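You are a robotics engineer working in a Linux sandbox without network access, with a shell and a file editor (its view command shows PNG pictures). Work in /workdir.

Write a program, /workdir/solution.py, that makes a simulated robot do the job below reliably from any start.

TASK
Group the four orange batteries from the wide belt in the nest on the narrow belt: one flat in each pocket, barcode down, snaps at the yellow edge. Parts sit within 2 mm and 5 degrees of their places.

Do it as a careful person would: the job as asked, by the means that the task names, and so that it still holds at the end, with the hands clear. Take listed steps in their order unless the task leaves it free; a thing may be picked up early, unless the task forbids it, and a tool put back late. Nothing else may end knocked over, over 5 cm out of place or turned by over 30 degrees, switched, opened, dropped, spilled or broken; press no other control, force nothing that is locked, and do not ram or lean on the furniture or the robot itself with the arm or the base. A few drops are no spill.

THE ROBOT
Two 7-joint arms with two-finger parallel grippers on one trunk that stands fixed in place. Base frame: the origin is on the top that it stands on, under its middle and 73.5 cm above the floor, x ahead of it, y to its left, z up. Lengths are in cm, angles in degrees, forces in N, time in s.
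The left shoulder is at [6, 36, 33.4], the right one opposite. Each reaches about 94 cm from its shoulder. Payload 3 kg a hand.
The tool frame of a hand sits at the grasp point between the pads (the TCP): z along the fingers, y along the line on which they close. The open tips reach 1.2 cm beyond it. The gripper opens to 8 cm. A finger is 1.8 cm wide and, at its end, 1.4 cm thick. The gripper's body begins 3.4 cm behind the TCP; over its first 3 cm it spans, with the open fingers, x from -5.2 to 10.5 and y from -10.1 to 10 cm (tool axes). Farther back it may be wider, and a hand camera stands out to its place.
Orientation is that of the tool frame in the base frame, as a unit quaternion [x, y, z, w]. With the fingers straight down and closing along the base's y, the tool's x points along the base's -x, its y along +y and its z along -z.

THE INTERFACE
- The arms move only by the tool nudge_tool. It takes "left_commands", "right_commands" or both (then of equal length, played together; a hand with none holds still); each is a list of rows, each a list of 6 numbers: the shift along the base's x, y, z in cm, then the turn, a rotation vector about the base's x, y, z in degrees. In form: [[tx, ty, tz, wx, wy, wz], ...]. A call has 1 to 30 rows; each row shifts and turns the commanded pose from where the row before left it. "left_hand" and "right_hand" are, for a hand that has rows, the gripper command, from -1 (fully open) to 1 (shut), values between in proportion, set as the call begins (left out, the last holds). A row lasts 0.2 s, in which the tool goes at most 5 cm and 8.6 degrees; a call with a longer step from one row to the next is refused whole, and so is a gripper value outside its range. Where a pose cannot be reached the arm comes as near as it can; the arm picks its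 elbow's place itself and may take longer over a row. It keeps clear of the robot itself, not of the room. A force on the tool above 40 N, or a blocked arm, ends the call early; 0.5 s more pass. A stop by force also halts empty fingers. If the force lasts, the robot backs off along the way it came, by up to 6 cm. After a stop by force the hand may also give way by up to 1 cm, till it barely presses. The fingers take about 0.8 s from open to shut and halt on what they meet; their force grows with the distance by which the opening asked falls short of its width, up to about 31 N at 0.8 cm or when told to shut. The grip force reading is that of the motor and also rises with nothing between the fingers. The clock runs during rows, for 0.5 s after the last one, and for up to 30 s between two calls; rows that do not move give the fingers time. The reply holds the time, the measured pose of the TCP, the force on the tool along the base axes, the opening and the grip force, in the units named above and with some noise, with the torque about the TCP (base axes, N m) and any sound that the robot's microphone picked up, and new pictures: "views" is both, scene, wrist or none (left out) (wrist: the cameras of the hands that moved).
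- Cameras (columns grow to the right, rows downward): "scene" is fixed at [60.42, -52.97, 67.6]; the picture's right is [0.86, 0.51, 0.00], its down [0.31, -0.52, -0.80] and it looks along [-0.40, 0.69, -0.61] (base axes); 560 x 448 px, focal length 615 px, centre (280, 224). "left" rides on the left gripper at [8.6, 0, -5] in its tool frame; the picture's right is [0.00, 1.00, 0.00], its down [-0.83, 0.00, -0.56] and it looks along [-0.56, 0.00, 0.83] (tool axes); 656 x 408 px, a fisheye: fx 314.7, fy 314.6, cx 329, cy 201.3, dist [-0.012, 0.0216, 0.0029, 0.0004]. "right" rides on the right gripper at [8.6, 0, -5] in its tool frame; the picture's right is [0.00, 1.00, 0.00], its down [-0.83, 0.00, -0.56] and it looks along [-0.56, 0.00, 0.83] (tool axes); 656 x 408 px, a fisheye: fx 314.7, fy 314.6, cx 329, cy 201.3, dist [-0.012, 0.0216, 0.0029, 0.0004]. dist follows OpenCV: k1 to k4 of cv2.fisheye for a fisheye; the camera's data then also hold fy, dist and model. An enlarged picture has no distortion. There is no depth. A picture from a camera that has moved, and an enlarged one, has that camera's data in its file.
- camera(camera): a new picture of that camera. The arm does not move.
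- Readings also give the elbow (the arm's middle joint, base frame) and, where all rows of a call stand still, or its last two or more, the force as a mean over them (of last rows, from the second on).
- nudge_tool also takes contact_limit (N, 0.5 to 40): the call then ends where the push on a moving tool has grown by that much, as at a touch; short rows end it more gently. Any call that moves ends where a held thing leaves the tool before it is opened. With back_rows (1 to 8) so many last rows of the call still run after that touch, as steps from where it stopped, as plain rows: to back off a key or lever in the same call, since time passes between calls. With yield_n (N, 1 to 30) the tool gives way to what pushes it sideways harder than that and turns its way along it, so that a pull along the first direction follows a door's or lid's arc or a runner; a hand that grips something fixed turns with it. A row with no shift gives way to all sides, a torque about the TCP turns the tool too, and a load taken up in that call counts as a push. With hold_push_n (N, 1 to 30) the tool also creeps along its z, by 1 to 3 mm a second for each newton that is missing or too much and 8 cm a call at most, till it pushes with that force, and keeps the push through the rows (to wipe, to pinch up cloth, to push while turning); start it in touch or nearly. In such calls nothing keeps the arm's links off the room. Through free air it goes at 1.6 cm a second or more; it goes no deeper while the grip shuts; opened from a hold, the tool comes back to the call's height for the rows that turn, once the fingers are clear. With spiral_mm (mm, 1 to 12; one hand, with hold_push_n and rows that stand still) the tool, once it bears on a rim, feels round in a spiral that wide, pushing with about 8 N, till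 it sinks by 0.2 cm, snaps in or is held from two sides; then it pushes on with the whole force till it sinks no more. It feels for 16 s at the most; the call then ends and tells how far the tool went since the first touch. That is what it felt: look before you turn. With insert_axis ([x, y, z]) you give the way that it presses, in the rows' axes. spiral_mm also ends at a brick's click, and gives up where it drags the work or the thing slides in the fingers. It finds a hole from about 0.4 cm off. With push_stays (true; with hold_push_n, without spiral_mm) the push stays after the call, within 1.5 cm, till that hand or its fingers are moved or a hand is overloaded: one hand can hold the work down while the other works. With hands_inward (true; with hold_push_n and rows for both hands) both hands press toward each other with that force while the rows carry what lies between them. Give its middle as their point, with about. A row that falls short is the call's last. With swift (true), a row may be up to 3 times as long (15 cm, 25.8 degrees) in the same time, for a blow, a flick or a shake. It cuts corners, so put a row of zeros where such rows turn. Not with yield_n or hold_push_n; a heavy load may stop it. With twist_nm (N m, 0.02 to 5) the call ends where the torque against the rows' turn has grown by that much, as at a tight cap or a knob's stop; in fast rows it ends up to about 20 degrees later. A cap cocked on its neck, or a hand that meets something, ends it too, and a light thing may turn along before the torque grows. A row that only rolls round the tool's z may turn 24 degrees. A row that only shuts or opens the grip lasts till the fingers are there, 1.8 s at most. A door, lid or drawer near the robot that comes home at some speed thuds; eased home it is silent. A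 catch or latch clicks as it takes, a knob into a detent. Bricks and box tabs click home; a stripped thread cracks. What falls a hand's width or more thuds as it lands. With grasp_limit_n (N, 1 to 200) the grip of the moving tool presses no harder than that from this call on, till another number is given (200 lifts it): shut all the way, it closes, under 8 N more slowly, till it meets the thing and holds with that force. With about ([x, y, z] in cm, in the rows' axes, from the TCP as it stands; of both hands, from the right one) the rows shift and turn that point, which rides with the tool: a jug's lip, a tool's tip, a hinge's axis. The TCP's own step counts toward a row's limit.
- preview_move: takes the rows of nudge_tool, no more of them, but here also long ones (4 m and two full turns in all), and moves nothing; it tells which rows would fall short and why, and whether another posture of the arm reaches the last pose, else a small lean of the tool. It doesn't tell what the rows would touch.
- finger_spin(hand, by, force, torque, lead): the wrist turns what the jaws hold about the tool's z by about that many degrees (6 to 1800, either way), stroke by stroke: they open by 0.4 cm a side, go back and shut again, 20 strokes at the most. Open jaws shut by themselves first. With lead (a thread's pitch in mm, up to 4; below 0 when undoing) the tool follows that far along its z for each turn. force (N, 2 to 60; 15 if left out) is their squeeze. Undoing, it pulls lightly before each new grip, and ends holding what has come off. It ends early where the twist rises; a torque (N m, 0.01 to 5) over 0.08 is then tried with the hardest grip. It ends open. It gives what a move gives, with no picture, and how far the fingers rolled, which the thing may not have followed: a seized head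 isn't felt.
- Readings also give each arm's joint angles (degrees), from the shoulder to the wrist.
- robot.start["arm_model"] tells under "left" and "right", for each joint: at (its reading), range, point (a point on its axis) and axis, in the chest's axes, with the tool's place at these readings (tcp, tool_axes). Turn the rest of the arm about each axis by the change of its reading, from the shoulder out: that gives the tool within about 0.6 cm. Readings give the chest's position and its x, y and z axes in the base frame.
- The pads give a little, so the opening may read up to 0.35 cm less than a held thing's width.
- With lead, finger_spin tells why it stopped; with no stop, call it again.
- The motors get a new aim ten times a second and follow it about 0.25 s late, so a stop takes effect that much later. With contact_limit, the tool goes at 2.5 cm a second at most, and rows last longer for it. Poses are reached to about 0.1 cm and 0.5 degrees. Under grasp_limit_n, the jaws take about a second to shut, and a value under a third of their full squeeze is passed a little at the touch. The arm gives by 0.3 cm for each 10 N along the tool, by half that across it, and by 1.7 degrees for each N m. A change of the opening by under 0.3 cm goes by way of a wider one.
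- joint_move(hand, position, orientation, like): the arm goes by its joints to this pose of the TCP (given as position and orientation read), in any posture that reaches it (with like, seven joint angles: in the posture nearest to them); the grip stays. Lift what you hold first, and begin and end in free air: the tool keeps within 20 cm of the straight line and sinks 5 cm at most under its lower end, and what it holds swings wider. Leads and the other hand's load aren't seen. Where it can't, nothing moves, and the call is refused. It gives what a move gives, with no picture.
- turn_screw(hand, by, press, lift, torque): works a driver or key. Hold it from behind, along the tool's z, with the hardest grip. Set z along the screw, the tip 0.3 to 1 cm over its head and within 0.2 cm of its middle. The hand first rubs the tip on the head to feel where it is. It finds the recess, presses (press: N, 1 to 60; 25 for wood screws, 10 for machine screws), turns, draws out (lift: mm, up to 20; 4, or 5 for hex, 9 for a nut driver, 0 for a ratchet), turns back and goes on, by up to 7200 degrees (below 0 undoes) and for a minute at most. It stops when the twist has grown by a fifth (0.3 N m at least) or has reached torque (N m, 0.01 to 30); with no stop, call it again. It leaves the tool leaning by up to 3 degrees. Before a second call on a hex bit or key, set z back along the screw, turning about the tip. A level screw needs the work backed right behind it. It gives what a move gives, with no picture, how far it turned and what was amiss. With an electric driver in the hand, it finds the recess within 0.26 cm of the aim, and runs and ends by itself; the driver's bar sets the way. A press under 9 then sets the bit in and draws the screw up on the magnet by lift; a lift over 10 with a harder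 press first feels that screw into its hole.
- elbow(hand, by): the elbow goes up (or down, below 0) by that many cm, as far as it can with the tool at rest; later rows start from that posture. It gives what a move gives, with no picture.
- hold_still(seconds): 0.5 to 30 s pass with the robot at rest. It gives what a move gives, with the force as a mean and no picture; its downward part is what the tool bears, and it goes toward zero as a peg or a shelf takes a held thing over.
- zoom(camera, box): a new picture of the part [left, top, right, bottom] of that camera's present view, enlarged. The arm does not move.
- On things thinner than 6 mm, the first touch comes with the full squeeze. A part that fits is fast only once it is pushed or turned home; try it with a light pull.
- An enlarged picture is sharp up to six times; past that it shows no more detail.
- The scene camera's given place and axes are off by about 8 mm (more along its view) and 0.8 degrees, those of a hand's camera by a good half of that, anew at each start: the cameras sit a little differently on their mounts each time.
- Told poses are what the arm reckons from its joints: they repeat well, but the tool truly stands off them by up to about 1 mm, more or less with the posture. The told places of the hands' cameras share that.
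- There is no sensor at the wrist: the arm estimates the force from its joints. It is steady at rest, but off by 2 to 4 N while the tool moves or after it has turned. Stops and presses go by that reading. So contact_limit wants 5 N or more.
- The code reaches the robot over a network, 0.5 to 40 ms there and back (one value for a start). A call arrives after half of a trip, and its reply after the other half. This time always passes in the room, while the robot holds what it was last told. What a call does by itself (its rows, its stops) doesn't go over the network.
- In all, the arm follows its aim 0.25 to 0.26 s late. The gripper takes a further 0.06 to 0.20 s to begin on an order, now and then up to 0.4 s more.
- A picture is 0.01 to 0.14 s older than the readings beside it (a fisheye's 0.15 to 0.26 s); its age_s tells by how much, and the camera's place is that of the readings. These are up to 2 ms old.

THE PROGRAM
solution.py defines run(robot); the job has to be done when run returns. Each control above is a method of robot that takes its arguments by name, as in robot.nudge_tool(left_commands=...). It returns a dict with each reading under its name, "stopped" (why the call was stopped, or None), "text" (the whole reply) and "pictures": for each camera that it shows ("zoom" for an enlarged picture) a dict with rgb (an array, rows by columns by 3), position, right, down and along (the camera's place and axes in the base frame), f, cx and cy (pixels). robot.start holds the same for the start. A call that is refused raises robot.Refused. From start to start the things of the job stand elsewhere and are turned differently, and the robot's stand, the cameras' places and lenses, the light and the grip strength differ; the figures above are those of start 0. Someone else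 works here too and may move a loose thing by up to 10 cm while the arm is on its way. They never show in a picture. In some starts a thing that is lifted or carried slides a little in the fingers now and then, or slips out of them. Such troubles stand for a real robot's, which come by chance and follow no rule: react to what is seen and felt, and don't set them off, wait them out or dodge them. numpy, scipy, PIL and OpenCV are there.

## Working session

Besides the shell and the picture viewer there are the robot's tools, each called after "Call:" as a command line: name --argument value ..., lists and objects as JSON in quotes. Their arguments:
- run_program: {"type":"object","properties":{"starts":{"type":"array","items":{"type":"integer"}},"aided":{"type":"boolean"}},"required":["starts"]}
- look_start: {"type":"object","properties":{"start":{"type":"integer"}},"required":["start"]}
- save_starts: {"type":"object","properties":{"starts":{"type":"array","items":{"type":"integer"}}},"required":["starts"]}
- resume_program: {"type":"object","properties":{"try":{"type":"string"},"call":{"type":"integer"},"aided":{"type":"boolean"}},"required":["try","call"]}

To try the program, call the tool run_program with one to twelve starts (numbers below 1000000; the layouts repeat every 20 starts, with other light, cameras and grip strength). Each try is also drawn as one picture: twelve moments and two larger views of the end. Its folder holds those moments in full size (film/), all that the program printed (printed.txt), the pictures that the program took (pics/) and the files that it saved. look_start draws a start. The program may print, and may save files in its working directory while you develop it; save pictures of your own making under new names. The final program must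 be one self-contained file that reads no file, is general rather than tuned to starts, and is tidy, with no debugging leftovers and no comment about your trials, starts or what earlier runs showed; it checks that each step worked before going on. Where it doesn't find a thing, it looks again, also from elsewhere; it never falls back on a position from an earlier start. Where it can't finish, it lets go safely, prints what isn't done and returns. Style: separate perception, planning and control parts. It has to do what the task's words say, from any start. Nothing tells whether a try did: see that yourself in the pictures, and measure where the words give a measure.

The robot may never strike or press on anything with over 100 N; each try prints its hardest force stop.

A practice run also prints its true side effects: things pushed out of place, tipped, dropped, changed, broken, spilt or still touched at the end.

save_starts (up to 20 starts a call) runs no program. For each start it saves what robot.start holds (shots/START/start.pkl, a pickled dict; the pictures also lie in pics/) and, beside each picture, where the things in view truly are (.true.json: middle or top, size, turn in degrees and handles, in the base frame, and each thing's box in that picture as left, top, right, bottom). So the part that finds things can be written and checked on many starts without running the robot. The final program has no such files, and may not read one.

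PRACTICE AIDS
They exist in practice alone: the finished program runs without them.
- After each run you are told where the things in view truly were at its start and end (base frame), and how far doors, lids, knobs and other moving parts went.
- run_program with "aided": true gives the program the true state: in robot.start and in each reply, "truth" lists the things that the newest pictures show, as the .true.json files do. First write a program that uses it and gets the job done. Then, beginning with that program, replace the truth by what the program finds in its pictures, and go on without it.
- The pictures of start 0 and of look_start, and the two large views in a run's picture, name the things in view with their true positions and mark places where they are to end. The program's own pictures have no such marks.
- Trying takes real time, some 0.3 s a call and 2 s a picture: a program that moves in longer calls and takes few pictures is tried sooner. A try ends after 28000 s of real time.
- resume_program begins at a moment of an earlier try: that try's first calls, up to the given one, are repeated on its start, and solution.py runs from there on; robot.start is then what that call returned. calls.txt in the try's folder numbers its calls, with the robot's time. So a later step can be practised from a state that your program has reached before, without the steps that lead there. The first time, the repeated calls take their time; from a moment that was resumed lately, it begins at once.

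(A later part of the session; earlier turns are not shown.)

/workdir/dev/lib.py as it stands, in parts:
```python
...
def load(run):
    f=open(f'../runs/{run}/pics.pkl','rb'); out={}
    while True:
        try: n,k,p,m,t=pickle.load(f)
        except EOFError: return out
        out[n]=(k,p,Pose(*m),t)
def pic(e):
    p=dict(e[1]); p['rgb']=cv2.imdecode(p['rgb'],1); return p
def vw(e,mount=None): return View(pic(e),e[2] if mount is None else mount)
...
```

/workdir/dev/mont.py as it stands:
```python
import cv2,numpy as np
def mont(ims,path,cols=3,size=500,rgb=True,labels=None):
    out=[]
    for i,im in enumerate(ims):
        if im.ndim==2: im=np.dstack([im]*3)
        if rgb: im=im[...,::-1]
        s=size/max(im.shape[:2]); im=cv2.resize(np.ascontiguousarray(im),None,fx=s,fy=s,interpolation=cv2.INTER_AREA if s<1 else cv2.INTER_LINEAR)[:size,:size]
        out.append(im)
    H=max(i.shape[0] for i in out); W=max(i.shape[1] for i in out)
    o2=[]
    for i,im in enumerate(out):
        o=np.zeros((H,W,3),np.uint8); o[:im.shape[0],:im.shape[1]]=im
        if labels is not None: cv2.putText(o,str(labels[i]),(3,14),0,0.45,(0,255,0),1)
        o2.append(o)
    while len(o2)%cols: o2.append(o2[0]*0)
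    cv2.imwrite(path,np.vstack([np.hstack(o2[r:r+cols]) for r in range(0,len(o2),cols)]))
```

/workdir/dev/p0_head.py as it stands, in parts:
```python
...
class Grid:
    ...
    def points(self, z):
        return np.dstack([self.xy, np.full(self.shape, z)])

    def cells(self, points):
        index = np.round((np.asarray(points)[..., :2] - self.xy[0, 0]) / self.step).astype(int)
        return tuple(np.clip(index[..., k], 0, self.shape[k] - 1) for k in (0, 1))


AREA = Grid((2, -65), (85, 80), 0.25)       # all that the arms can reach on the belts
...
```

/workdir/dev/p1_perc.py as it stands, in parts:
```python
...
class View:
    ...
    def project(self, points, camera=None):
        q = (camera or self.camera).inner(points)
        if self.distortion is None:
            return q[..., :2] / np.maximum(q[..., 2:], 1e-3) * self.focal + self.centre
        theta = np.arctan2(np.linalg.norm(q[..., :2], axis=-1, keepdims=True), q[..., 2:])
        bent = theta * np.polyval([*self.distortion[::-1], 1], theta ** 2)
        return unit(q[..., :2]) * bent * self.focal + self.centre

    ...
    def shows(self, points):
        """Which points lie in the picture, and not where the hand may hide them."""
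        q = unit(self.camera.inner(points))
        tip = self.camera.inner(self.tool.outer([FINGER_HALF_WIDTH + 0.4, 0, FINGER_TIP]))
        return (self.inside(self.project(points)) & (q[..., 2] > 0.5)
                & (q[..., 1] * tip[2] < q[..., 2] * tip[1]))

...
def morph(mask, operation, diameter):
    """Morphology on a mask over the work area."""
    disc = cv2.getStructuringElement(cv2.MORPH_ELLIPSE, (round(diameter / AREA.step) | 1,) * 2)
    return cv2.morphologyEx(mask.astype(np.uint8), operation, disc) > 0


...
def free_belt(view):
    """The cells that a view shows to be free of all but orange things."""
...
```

View /tmp/m.png

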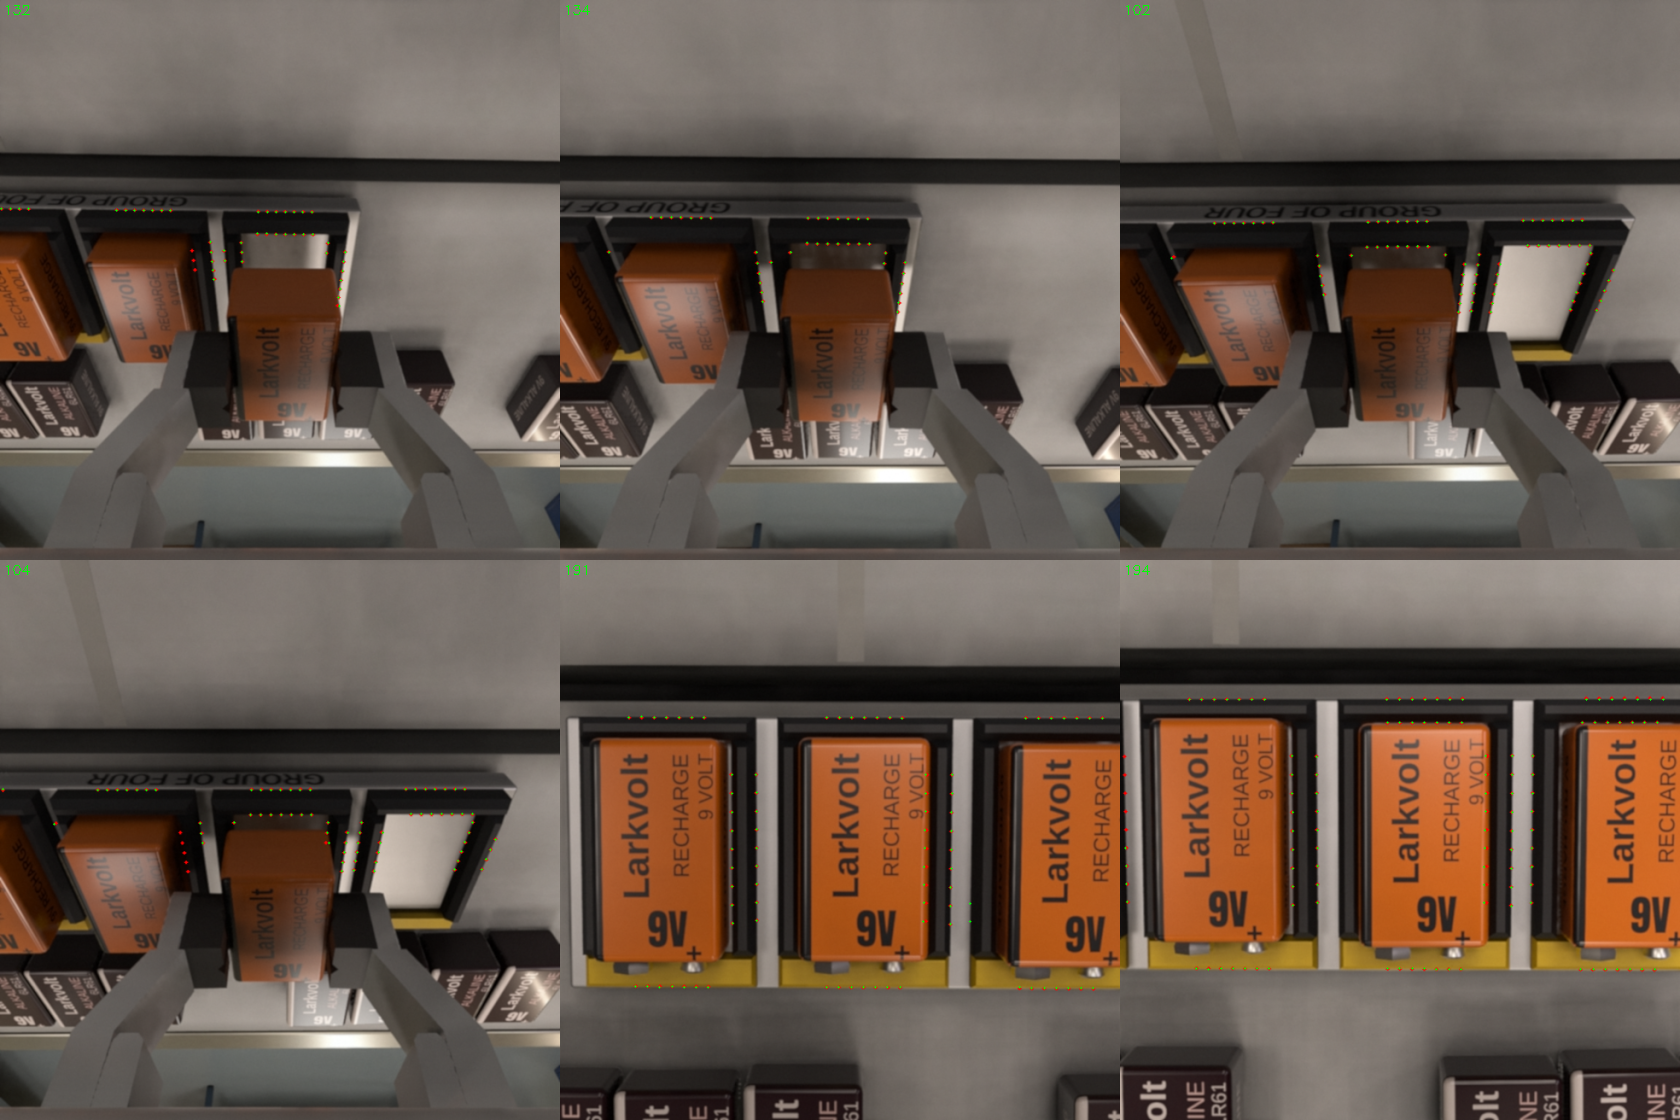

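```bash
cd /workdir/runs/010_start2; grep -nE "MOUNT|SEATED|! |choose_grip|PREVIEW|REFUSED" mylog.txt | cut -c1-260
```

```text
25:  14   15.7    MOUNT [ 0.81 -0.13 -0.19] [ 0.4  -1.41  0.09] <[53.81  9.41  0.  ] yaw -0.4 z[0. 0. 1.]> [0.101, 0.024, 0.026, 0.023]
40:  22   29.5  choose_grip [] -> [<[24.28 39.65  0.85] yaw -2.7 z[ 0. -0.  1.]>, Grip(['right', 6.0, 10.0, 1.0, -1.0, 0.0, 1.0] open 4.2 at [0.  0.  1.2])] 0.3s
42:  23   29.5    REFUSED joint_move it found no way there; nothing moved
43:  24   29.5    PREVIEW right hand would fall short: row 9, 10, 11 (row 9: the arm would meet the other arm; short by 0.5 cm and 5.0 degrees; no clear posture reaches the last pose from here; it does with the tool turned by 
44:  25   29.5    PREVIEW right hand would fall short: row 5, 6, 7, 8, 9, 10, 11, 12, 13, 14, 15, 16, 17, 18, 19, 20, 21, 22, 23 (row 5: the arm would meet the other arm; short by 0.2 cm and 10.0 degrees; no clear posture reac
45:  27   33.5    PREVIEW right hand would fall short: row 14, 15 (row 14: the arm would meet the other arm; short by 3.0 cm and 0.0 degrees; no clear posture reaches the last pose from here; it does with the tool turned by [1
46:  28   33.5    REFUSED joint_move it found no way there; nothing moved
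48:  28   33.5  ! approach Setback('found no way to a battery')
50:  28   33.5  choose_grip [] -> [<[ 25.   -19.84   1.9 ] yaw 112.4 z[-0.02  0.01  1.  ]>, Grip(['left', 6.0, -5.0, 1.0, 1.0, 0.0, 1.0] open 4.2 at [-0.03  0.    1.2 ])] 0.7s
71:  39   49.9   MOUNT [ 0.44 -0.46  0.95] [ 0.42 -0.58  0.12] <[53.81  9.55  0.  ] yaw -0.1 z[0. 0. 1.]> [0.017, 0.013, 0.016, 0.014]
77:  45   55.0  ! approach Setback('the fingers have no room beside a battery')
79:  45   55.0  choose_grip [] -> [<[ 25.33 -19.28   0.85] yaw 112.1 z[0. 0. 1.]>, Grip(['left', 6.0, -5.0, 1.0, -1.0, 0.0, 1.0] open 4.2 at [-1.   0.   1.2])] 0.7s
114:  72   84.5    SEATED True 3 [-0.06 -0.05  0.1 ] [ 1.11 -0.59  0.03] 1.0 0.83
115:  72   84.5  choose_grip [] -> [<[24.28 39.65  0.85] yaw -2.7 z[ 0. -0.  1.]>, Grip(['right', 6.0, 10.0, 1.0, -1.0, -10.0, 1.0] open 4.2 at [ 0.12 -0.    1.34])] 1.6s
119:  75   90.4    REFUSED joint_move it found no way there; nothing moved
128:  85  100.2  ! pick Setback('a battery is no longer where it was')
136:  89  103.6  choose_grip [] -> [<[25.21 30.75  0.85] yaw 95.3 z[-0.  0.  1.]>, Grip(['right', 6.0, 8.0, 1.0, 1.0, -10.0, 1.0] open 4.2 at [-0.12  0.    1.34])] 1.8s
138:  90  103.6    REFUSED joint_move it found no way there; nothing moved
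144:  97  110.4  ! approach Setback('the fingers have no room beside a battery')
146:  97  110.4  choose_grip [] -> [<[25.15 31.27  0.85] yaw 94.6 z[ 0. -0.  1.]>, Grip(['right', 6.0, 8.0, 0.0, -1.0, 0.0, 0.0] open 6.4 at [ 0.15 -0.    0.75])] 1.5s
149:  99  113.9    REFUSED joint_move it found no way there; nothing moved
178: 124  137.3  choose_grip [] -> [<[43.72  7.51  0.85] yaw 96.3 z[ 0. -0.  1.]>, Grip(['right', 11.0, 2.0, 1.0, 1.0, 0.0, 1.0] open 4.2 at [0.  0.  1.2])] 0.3s
189: 135  145.9  ! pick Setback('a battery is no longer where it was')
197: 140  148.8  choose_grip [] -> [<[43.8   7.44  0.85] yaw 96.1 z[ 0. -0.  1.]>, Grip(['left', 11.0, 2.0, 1.0, -1.0, 0.0, 1.0] open 4.2 at [0.  0.  1.2])] 0.5s
266: 185  187.0    SEATED True 2 [0.01 0.04 0.11] [ 1.34 -1.02  0.03] 1.0 0.77
267: 185  187.0  choose_grip [] -> [<[24.33 40.26  0.85] yaw -2.9 z[-0.  0.  1.]>, Grip(['left', 6.0, 10.0, 1.0, 1.0, 25.0, 1.0] open 4.2 at [0.3  0.   1.47])] 1.8s
306: 214  217.0    SEATED True 1 [ 0.02 -0.02  0.12] [ 0.65  2.85 -0.21] 1.0 0.82
307: 214  217.0  choose_grip [] -> [<[24.94 51.68  0.85] yaw -52.9 z[0. 0. 1.]>, Grip(['left', 6.0, 13.0, 0.0, 1.0, -10.0, 0.0] open 6.4 at [0.15 0.12 0.89])] 2.2s
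310: 216  220.8    REFUSED joint_move it found no way there; nothing moved
317: 224  228.9   PREVIEW left hand would fall short: row 4 (row 4: joint 1, 7 at its end (1 is at the shoulder); short by 1.9 cm and 0.0 degrees; another posture of the arm reaches the last pose)
318: 224  228.9  ! pick Setback('a battery is out of reach that way')
320: 224  228.9  choose_grip [] -> [<[24.86 51.65  0.85] yaw -51.8 z[-0. -0.  1.]>, Grip(['left', 6.0, 13.0, 0.0, -1.0, 15.0, 0.0] open 6.4 at [0.15 0.18 0.94])] 2.8s
348: 249  260.3  choose_grip [] -> [<[43.47  5.75  0.85] yaw -51.7 z[ 0. -0.  1.]>, Grip(['left', 11.0, 1.0, 1.0, 1.0, 0.0, 1.0] open 4.2 at [0.  0.  1.2])] 0.2s
382: 275  283.1    SEATED True 0 [ 0.   -0.    0.15] [0.63 2.45 0.2 ] 1.0 0.83
386: 276  283.1   SEATED True 0 [ 0.   -0.    0.16] [0.54 2.7  0.21] 1.0 0.83
391: 279  284.6   SEATED True 1 [-0.01  0.06  0.13] [0.73 2.08 0.33] 1.0 0.77
396: 282  285.6   SEATED True 2 [-0.05  0.08  0.17] [ 0.86  1.59 -0.1 ] 1.0 0.77
401: 285  287.0   SEATED True 3 [-0.09  0.06  0.17] [0.71 0.38 0.01] 1.0 0.74
```

```bash
cd /workdir/runs/010_start0; sed -n '456,483p' mylog.txt | cut -c1-200; grep -E "PREVIEW|REFUSED" mylog.txt | cut -c1-250 | head
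```

```text
 312  283.2    orange_spots [] -> [] 0.0s
 312  283.2  choose_grip [] -> [<[ 45.35 -10.87   0.85] yaw -0.1 z[-0. -0.  1.]>, Grip(['right', 11.0, -3.0, 1.0, 1.0, 0.0, 1.0] open 4.2 at [-0.   0.   1.2])] 0.9s
 312  283.2  > approach [<[ 45.35 -10.87   0.85] yaw -0.1 z[-0. -0.  1.]>, Grip(['right', 11.0, -3.0, 1.0, 1.0, 0.0, 1.0] open 4.2 at [-0.   0.   1.2])]
 314  285.9    nudge r 3 [  1.59  -0.03  -5.91   0.34 -14.59   0.06] at [45.38, -10.89, 11.49] miss [ 0.03 -0.02 -0.06] w 4.15 F [0.0, -0.4, -0.3] 
 314  285.9   travel [<[ 45.35 -10.87  11.55] yaw 179.9 z[-0. -0. -1.]>] -> True 0.0s
 315  286.6   nudge r 1 [0 0 0 0 0 0] at [45.38, -10.91, 11.49] miss [ 0.   -0.02  0.  ] w 4.15 F [1.0, -1.1, -1.5] 
 317  286.6   locate_battery [[ 45.35 -10.87   0.85]] -> <[ 45.46 -10.77   0.85] yaw -0.3 z[ 0. -0.  1.]> 0.4s
 317  286.6  > pick [<[ 45.46 -10.77   0.85] yaw -0.3 z[ 0. -0.  1.]>, Grip(['right', 11.0, -3.0, 1.0, 1.0, 0.0, 1.0] open 4.2 at [-0.   0.   1.2])]
 319  288.4   nudge r 3 [ 0.08  0.14 -6.94  0.11 -0.23 -0.5 ] at [45.46, -10.78, 4.63] miss [-0.   -0.01  0.08] w 4.15 F [-0.1, -0.3, -0.1] 
 320  288.4   follow_battery [<[ 45.46 -10.77   0.85] yaw -0.3 z[ 0. -0.  1.]>] -> None 0.0s
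 320  288.4  ! pick Setback('a battery is no longer where it was')
 320  288.4  > recover []
 321  290.0   nudge r 5 [0.   0.   6.37 0.   0.   0.  ] at [45.43, -10.77, 11.03] miss [-0.03  0.01  0.03] w 4.15 F [0.4, -0.2, -0.4] 
 321  290.0   > look_around []
 323  291.2    nudge r 3 [-1.56  0.01  6.39  0.06 15.    0.  ] at [43.93, -10.76, 17.38] miss [ 0.06  0.   -0.04] w 4.15 F [0.4, 0.1, -2.3] 
 324  291.2    orange_spots [] -> [[ 45.12 -11.     1.3 ]] 0.0s
 325  291.2    locate_battery [[ 45.12 -11.     1.3 ]] -> <[ 45.45 -10.9    0.85] yaw -0.0 z[-0. -0.  1.]> 0.4s
 325  291.2    orange_spots [] -> [] 0.0s
 325  291.2  choose_grip [] -> [<[ 45.45 -10.9    0.85] yaw -0.0 z[-0. -0.  1.]>, Grip(['right', 11.0, -3.0, 1.0, -1.0, 0.0, 1.0] open 4.2 at [-0.  -0.   1.2])] 0.8s
 325  291.2  > approach [<[ 45.45 -10.9    0.85] yaw -0.0 z[-0. -0.  1.]>, Grip(['right', 11.0, -3.0, 1.0, -1.0, 0.0, 1.0] open 4.2 at [-0.  -0.   1.2])]
 328  298.2    nudge r 1 [-0.04  0.01 -2.46  0.11  0.11  0.11] at [45.37, -10.86, 11.59] miss [-0.08  0.04  0.04] w 4.15 F [-2.1, -2.0, 0.7] 
 328  298.2   travel [<[ 45.45 -10.9   11.55] yaw -0.0 z[ 0.  0. -1.]>] -> True 0.0s
 329  298.9   nudge r 1 [0 0 0 0 0 0] at [45.38, -10.88, 11.58] miss [ 0.01 -0.02 -0.01] w 4.15 F [-2.5, -2.2, -0.1] 
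 331  298.9   locate_battery [[ 45.45 -10.9    0.85]] -> <[ 45.4  -10.84   0.85] yaw -0.3 z[-0.  0.  1.]> 0.4s
 331  298.9  > pick [<[ 45.4  -10.84   0.85] yaw -0.3 z[-0.  0.  1.]>, Grip(['right', 11.0, -3.0, 1.0, -1.0, 0.0, 1.0] open 4.2 at [-0.  -0.   1.2])]
 333  300.6   nudge r 3 [ 0.02  0.04 -7.03  0.   -0.11 -0.67] at [45.46, -10.84, 4.48] miss [ 0.06 -0.   -0.07] w 4.15 F [-2.4, -1.9, 0.1] 
 334  300.6   follow_battery [<[ 45.4  -10.84   0.85] yaw -0.3 z[-0.  0.  1.]>] -> None 0.0s
 334  300.6  ! pick Setback('a battery is no longer where it was')
```

```bash
cd /workdir/runs/010_start2; sed -n '26,40p;72,80p;120,146p;185,189p' mylog.txt | cut -c1-200; cd ../../dev; python - <<'E'
from lib import *
L=load('010_start2'); L0=load('010_start0')
mont([pic(L[n])['rgb'] for n in (85,135,96,44)]+[pic(L0[n])['rgb'] for n in (320,334)],'/tmp/m.png',3,500)
E
```

```text
  14   15.7  > search []
  15   20.4   travel [<[44.14  8.   32.98] yaw 180.0 z[ 0.56  0.   -0.83]>] -> True 0.0s
  16   20.4   orange_spots [] -> [[24.06 39.45  1.3 ], [ 24.64 -20.6    1.3 ], [24.7  50.58  1.3 ], [25.04 30.59  1.3 ]] 0.0s
  17   20.4   locate_battery [[24.06 39.45  1.3 ]] -> <[24.28 39.65  0.85] yaw -2.7 z[ 0. -0.  1.]> 2.4s
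  17   20.4   orange_spots [] -> [[ 24.64 -20.6    1.3 ], [24.7  50.58  1.3 ], [25.04 30.59  1.3 ]] 0.0s
  18   20.4   locate_battery [[ 24.64 -20.6    1.3 ]] -> <[ 25.   -19.84   1.9 ] yaw 112.4 z[-0.02  0.01  1.  ]> 0.4s
  18   20.4   orange_spots [] -> [[24.7  50.58  1.3 ], [25.04 30.59  1.3 ]] 0.0s
  19   20.4   locate_battery [[24.7  50.58  1.3 ]] -> None 2.2s
  19   20.4   orange_spots [] -> [[24.7  50.58  1.3 ], [25.04 30.59  1.3 ]] 0.0s
  20   20.4   locate_battery [[25.04 30.59  1.3 ]] -> <[25.21 30.75  0.85] yaw 95.3 z[-0.  0.  1.]> 0.4s
  20   20.4   orange_spots [] -> [[24.7  50.58  1.3 ]] 0.0s
  20   20.4   > examine [[24.7  50.58  1.3 ]]
  21   29.5    travel [<[28.97 43.18 14.3 ] yaw -60.0 z[-0.26  0.   -0.97]>] -> True 0.0s
  22   29.5    locate_battery [[24.7  50.58  1.3 ]] -> <[24.94 51.68  0.85] yaw -52.9 z[0. 0. 1.]> 0.4s
  22   29.5  choose_grip [] -> [<[24.28 39.65  0.85] yaw -2.7 z[ 0. -0.  1.]>, Grip(['right', 6.0, 10.0, 1.0, -1.0, 0.0, 1.0] open 4.2 at [0.  0.  1.2])] 0.3s
  39   49.9  > approach [<[ 25.   -19.84   1.9 ] yaw 112.4 z[-0.02  0.01  1.  ]>, Grip(['left', 6.0, -5.0, 1.0, 1.0, 0.0, 1.0] open 4.2 at [-0.03  0.    1.2 ])]
  42   53.9    nudge l 1 [-0.03  0.04 -1.46 -0.08  0.03 -0.04] at [25.13, -19.78, 12.54] miss [-0.01  0.01 -0.06] w 8.02 F [-1.9, 1.7, 3.6] 
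  42   53.9   travel [<[ 25.14 -19.79  12.6 ] yaw -67.6 z[ 0.    0.01 -1.  ]>] -> True 0.0s
  43   55.0   nudge l 1 [0 0 0 0 0 0] at [25.12, -19.78, 12.54] miss [-0.01  0.    0.  ] w 4.22 F [-1.9, 2.0, 2.8] 
  45   55.0   locate_battery [[ 25.   -19.84   1.9 ]] -> <[ 25.33 -19.28   0.85] yaw 112.1 z[0. 0. 1.]> 0.3s
  45   55.0  ! approach Setback('the fingers have no room beside a battery')
  45   55.0  > recover []
  45   55.0  choose_grip [] -> [<[ 25.33 -19.28   0.85] yaw 112.1 z[0. 0. 1.]>, Grip(['left', 6.0, -5.0, 1.0, -1.0, 0.0, 1.0] open 4.2 at [-1.   0.   1.2])] 0.7s
  45   55.0  > approach [<[ 25.33 -19.28   0.85] yaw 112.1 z[0. 0. 1.]>, Grip(['left', 6.0, -5.0, 1.0, -1.0, 0.0, 1.0] open 4.2 at [-1.   0.   1.2])]
  77   96.4    nudge r 27 [-30.47  85.66 -16.02   6.54  -0.15 177.26] at [25.57, 39.57, 14.14] miss [ 0.06 -0.07  0.12] w 8.02 F [1.5, 0.8, -0.5] 
  79   97.2    nudge r 1 [-0.04  0.02 -2.55 -0.15 -0.09 -0.31] at [25.5, 39.59, 11.57] miss [-0.03 -0.   -0.02] w 8.02 F [1.5, 0.2, -1.1] 
  79   97.2   travel [<[25.53 39.59 11.59] yaw -2.7 z[-0.17  0.   -0.98]>] -> True 0.0s
  80   98.3   nudge r 1 [0 0 0 0 0 0] at [25.44, 39.59, 11.55] miss [-0.06  0.   -0.02] w 4.22 F [1.4, 0.8, -0.5] 
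  82   98.3   locate_battery [[24.28 39.65  0.85]] -> <[24.26 40.21  0.85] yaw -2.8 z[-0. -0.  1.]> 0.4s
  82   98.3  > pick [<[24.26 40.21  0.85] yaw -2.8 z[-0. -0.  1.]>, Grip(['right', 6.0, 10.0, 1.0, -1.0, -10.0, 1.0] open 4.2 at [ 0.12 -0.    1.34])]
  84  100.2   nudge r 3 [-1.06  0.62 -6.86  0.25  0.13  0.02] at [24.42, 40.24, 4.73] miss [0.04 0.03 0.04] w 4.22 F [1.3, 0.3, -0.4] 
  85  100.2   follow_battery [<[24.26 40.21  0.85] yaw -2.8 z[-0. -0.  1.]>] -> None 0.0s
  85  100.2  ! pick Setback('a battery is no longer where it was')
  85  100.2  > recover []
  86  102.3   nudge r 5 [-0.   -0.    6.27  0.    0.    0.  ] at [24.38, 40.22, 10.97] miss [-0.04 -0.02 -0.03] w 4.22 F [1.5, -1.1, -1.2] 
  86  102.3   > look_around []
  87  103.6    nudge r 4 [-0.   -0.    3.03  0.    0.    0.  ] at [24.37, 40.19, 14.01] miss [-0.01 -0.03  0.01] w 4.22 F [1.6, -0.5, -1.3] 
  88  103.6    orange_spots [] -> [[23.96 40.4   1.3 ]] 0.0s
  89  103.6    locate_battery [[23.96 40.4   1.3 ]] -> <[24.33 40.26  0.85] yaw -2.9 z[-0.  0.  1.]> 0.4s
  89  103.6    orange_spots [] -> [] 0.0s
  89  103.6  choose_grip [] -> [<[25.21 30.75  0.85] yaw 95.3 z[-0.  0.  1.]>, Grip(['right', 6.0, 8.0, 1.0, 1.0, -10.0, 1.0] open 4.2 at [-0.12  0.    1.34])] 1.8s
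  89  103.6  > approach [<[25.21 30.75  0.85] yaw 95.3 z[-0.  0.  1.]>, Grip(['right', 6.0, 8.0, 1.0, 1.0, -10.0, 1.0] open 4.2 at [-0.12  0.    1.34])]
  90  103.6    REFUSED joint_move it found no way there; nothing moved
  92  109.0    nudge r 12 [  0.95 -10.69  -0.01  -0.13  -0.   -81.96] at [25.35, 29.55, 14.0] miss [0.03 0.05 0.  ] w 4.22 F [0.0, -0.2, -0.4] 
  94  109.7    nudge r 1 [-0.03 -0.05 -2.41 -0.16  0.2   0.16] at [25.36, 29.5, 11.62] miss [ 0.04 -0.    0.03] w 4.22 F [0.6, 0.1, -0.6] 
  94  109.7   travel [<[25.32 29.5  11.59] yaw -84.7 z[-0.17  0.   -0.98]>] -> True 0.0s
  95  110.4   nudge r 1 [0 0 0 0 0 0] at [25.31, 29.53, 11.6] miss [-0.05  0.03 -0.02] w 4.22 F [0.3, -0.3, -0.5] 
  97  110.4   locate_battery [[25.21 30.75  0.85]] -> <[25.15 31.27  0.85] yaw 94.6 z[ 0. -0.  1.]> 0.4s
  97  110.4  ! approach Setback('the fingers have no room beside a battery')
  97  110.4  > recover []
  97  110.4  choose_grip [] -> [<[25.15 31.27  0.85] yaw 94.6 z[ 0. -0.  1.]>, Grip(['right', 6.0, 8.0, 0.0, -1.0, 0.0, 0.0] open 6.4 at [ 0.15 -0.    0.75])] 1.5s
 132  144.3   nudge r 3 [-0.15 -0.   -6.97  0.01 -0.16 -0.83] at [43.61, 7.48, 4.54] miss [ 0.02  0.04 -0.01] w 4.22 F [-1.0, 1.5, 0.0] 
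 133  144.3   follow_battery [<[43.59  7.44  0.85] yaw 95.7 z[ 0. -0.  1.]>] -> <[43.51  7.57  0.85] yaw 95.7 z[ 0. -0.  1.]> 0.0s
 134  145.9   nudge r 5 [-0.1   0.09 -2.49 -0.17  0.15  0.2 ] at [43.52, 7.51, 2.05] miss [ 0.01 -0.06 -0.  ] w 4.22 F [1.4, -0.6, 0.7] 
 135  145.9   follow_battery [<[43.51  7.57  0.85] yaw 95.7 z[ 0. -0.  1.]>] -> None 0.0s
 135  145.9  ! pick Setback('a battery is no longer where it was')
```

View /tmp/m.png

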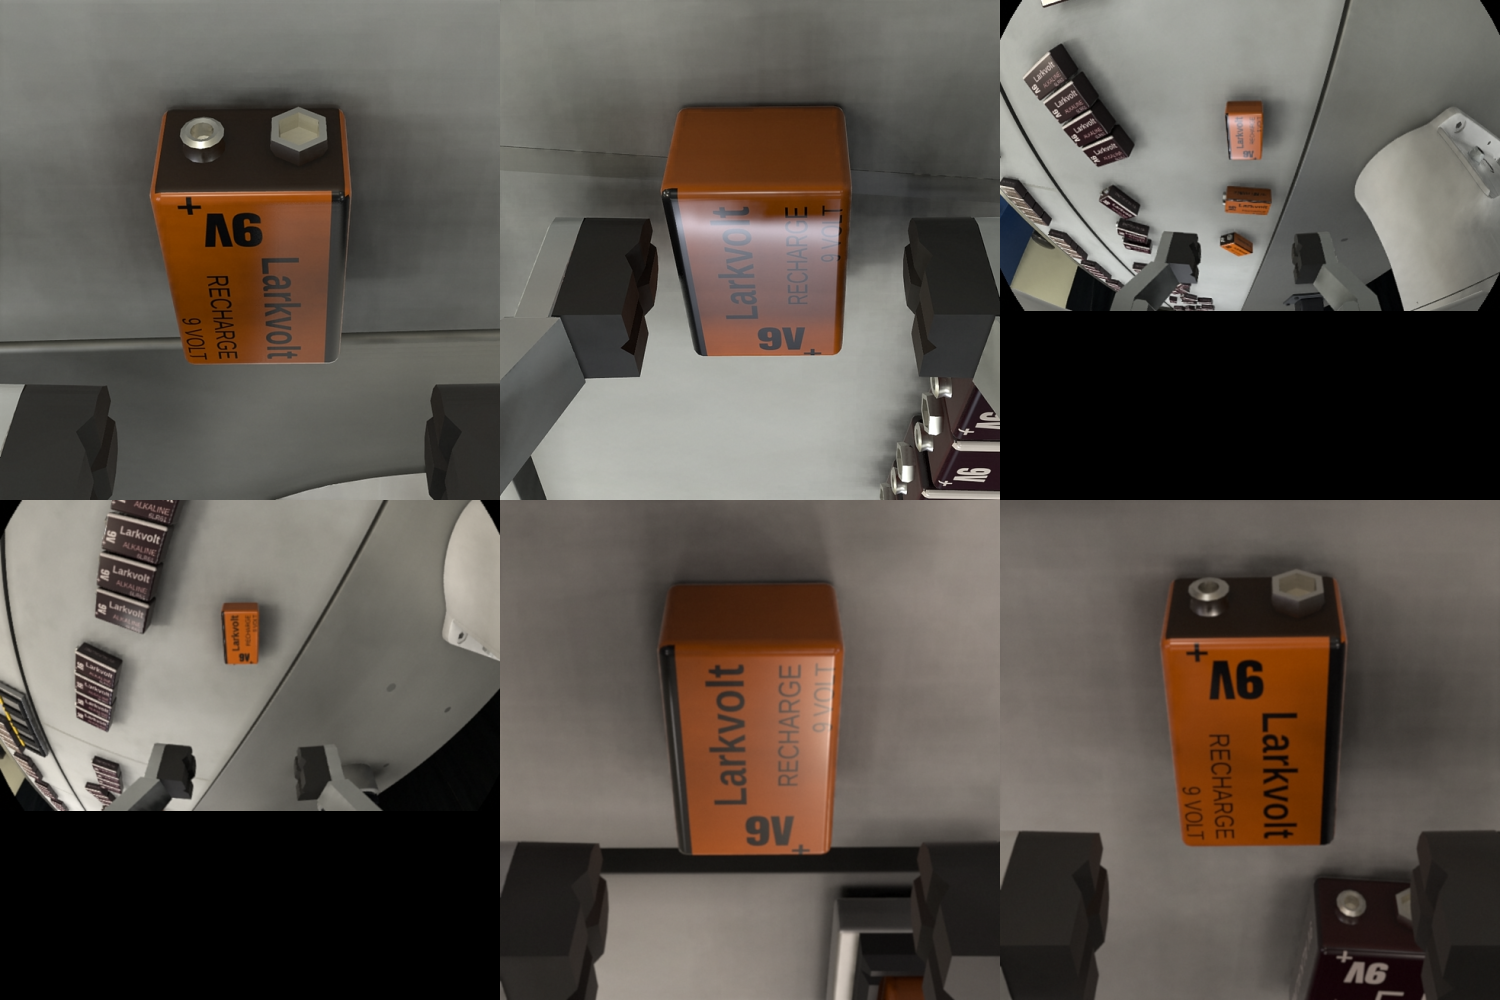

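```bash
cd /workdir/dev; python - <<'E'
from lib import *
L=load('010_start2')
ims=[]
for n,c in ((96,(25,35)),(44,(25,-19)),(16,(35,10))):
    v=vw(L[n]); p=pic(L[n])
    px=v.project(AREA.points(0)).astype(np.float32)
    top=cv2.remap(p['rgb'],px[...,0],px[...,1],cv2.INTER_LINEAR)
    free=free_belt(v); shown=morph(v.shows(AREA.points(0)) & v.shows(AREA.points(2)), cv2.MORPH_ERODE, 2)
    o=top.copy(); o[~free]=o[~free]//2+np.array([0,0,127],np.uint8); o[~shown]//=3
    i,j=AREA.cells(np.array(c)); r=70 if n!=16 else 220
    for im in (top,o): ims.append(im[max(0,i-r):i+r,max(0,j-r):j+r])
mont(ims,'/tmp/m.png',2,560)
E
```

```text
(no output)
```

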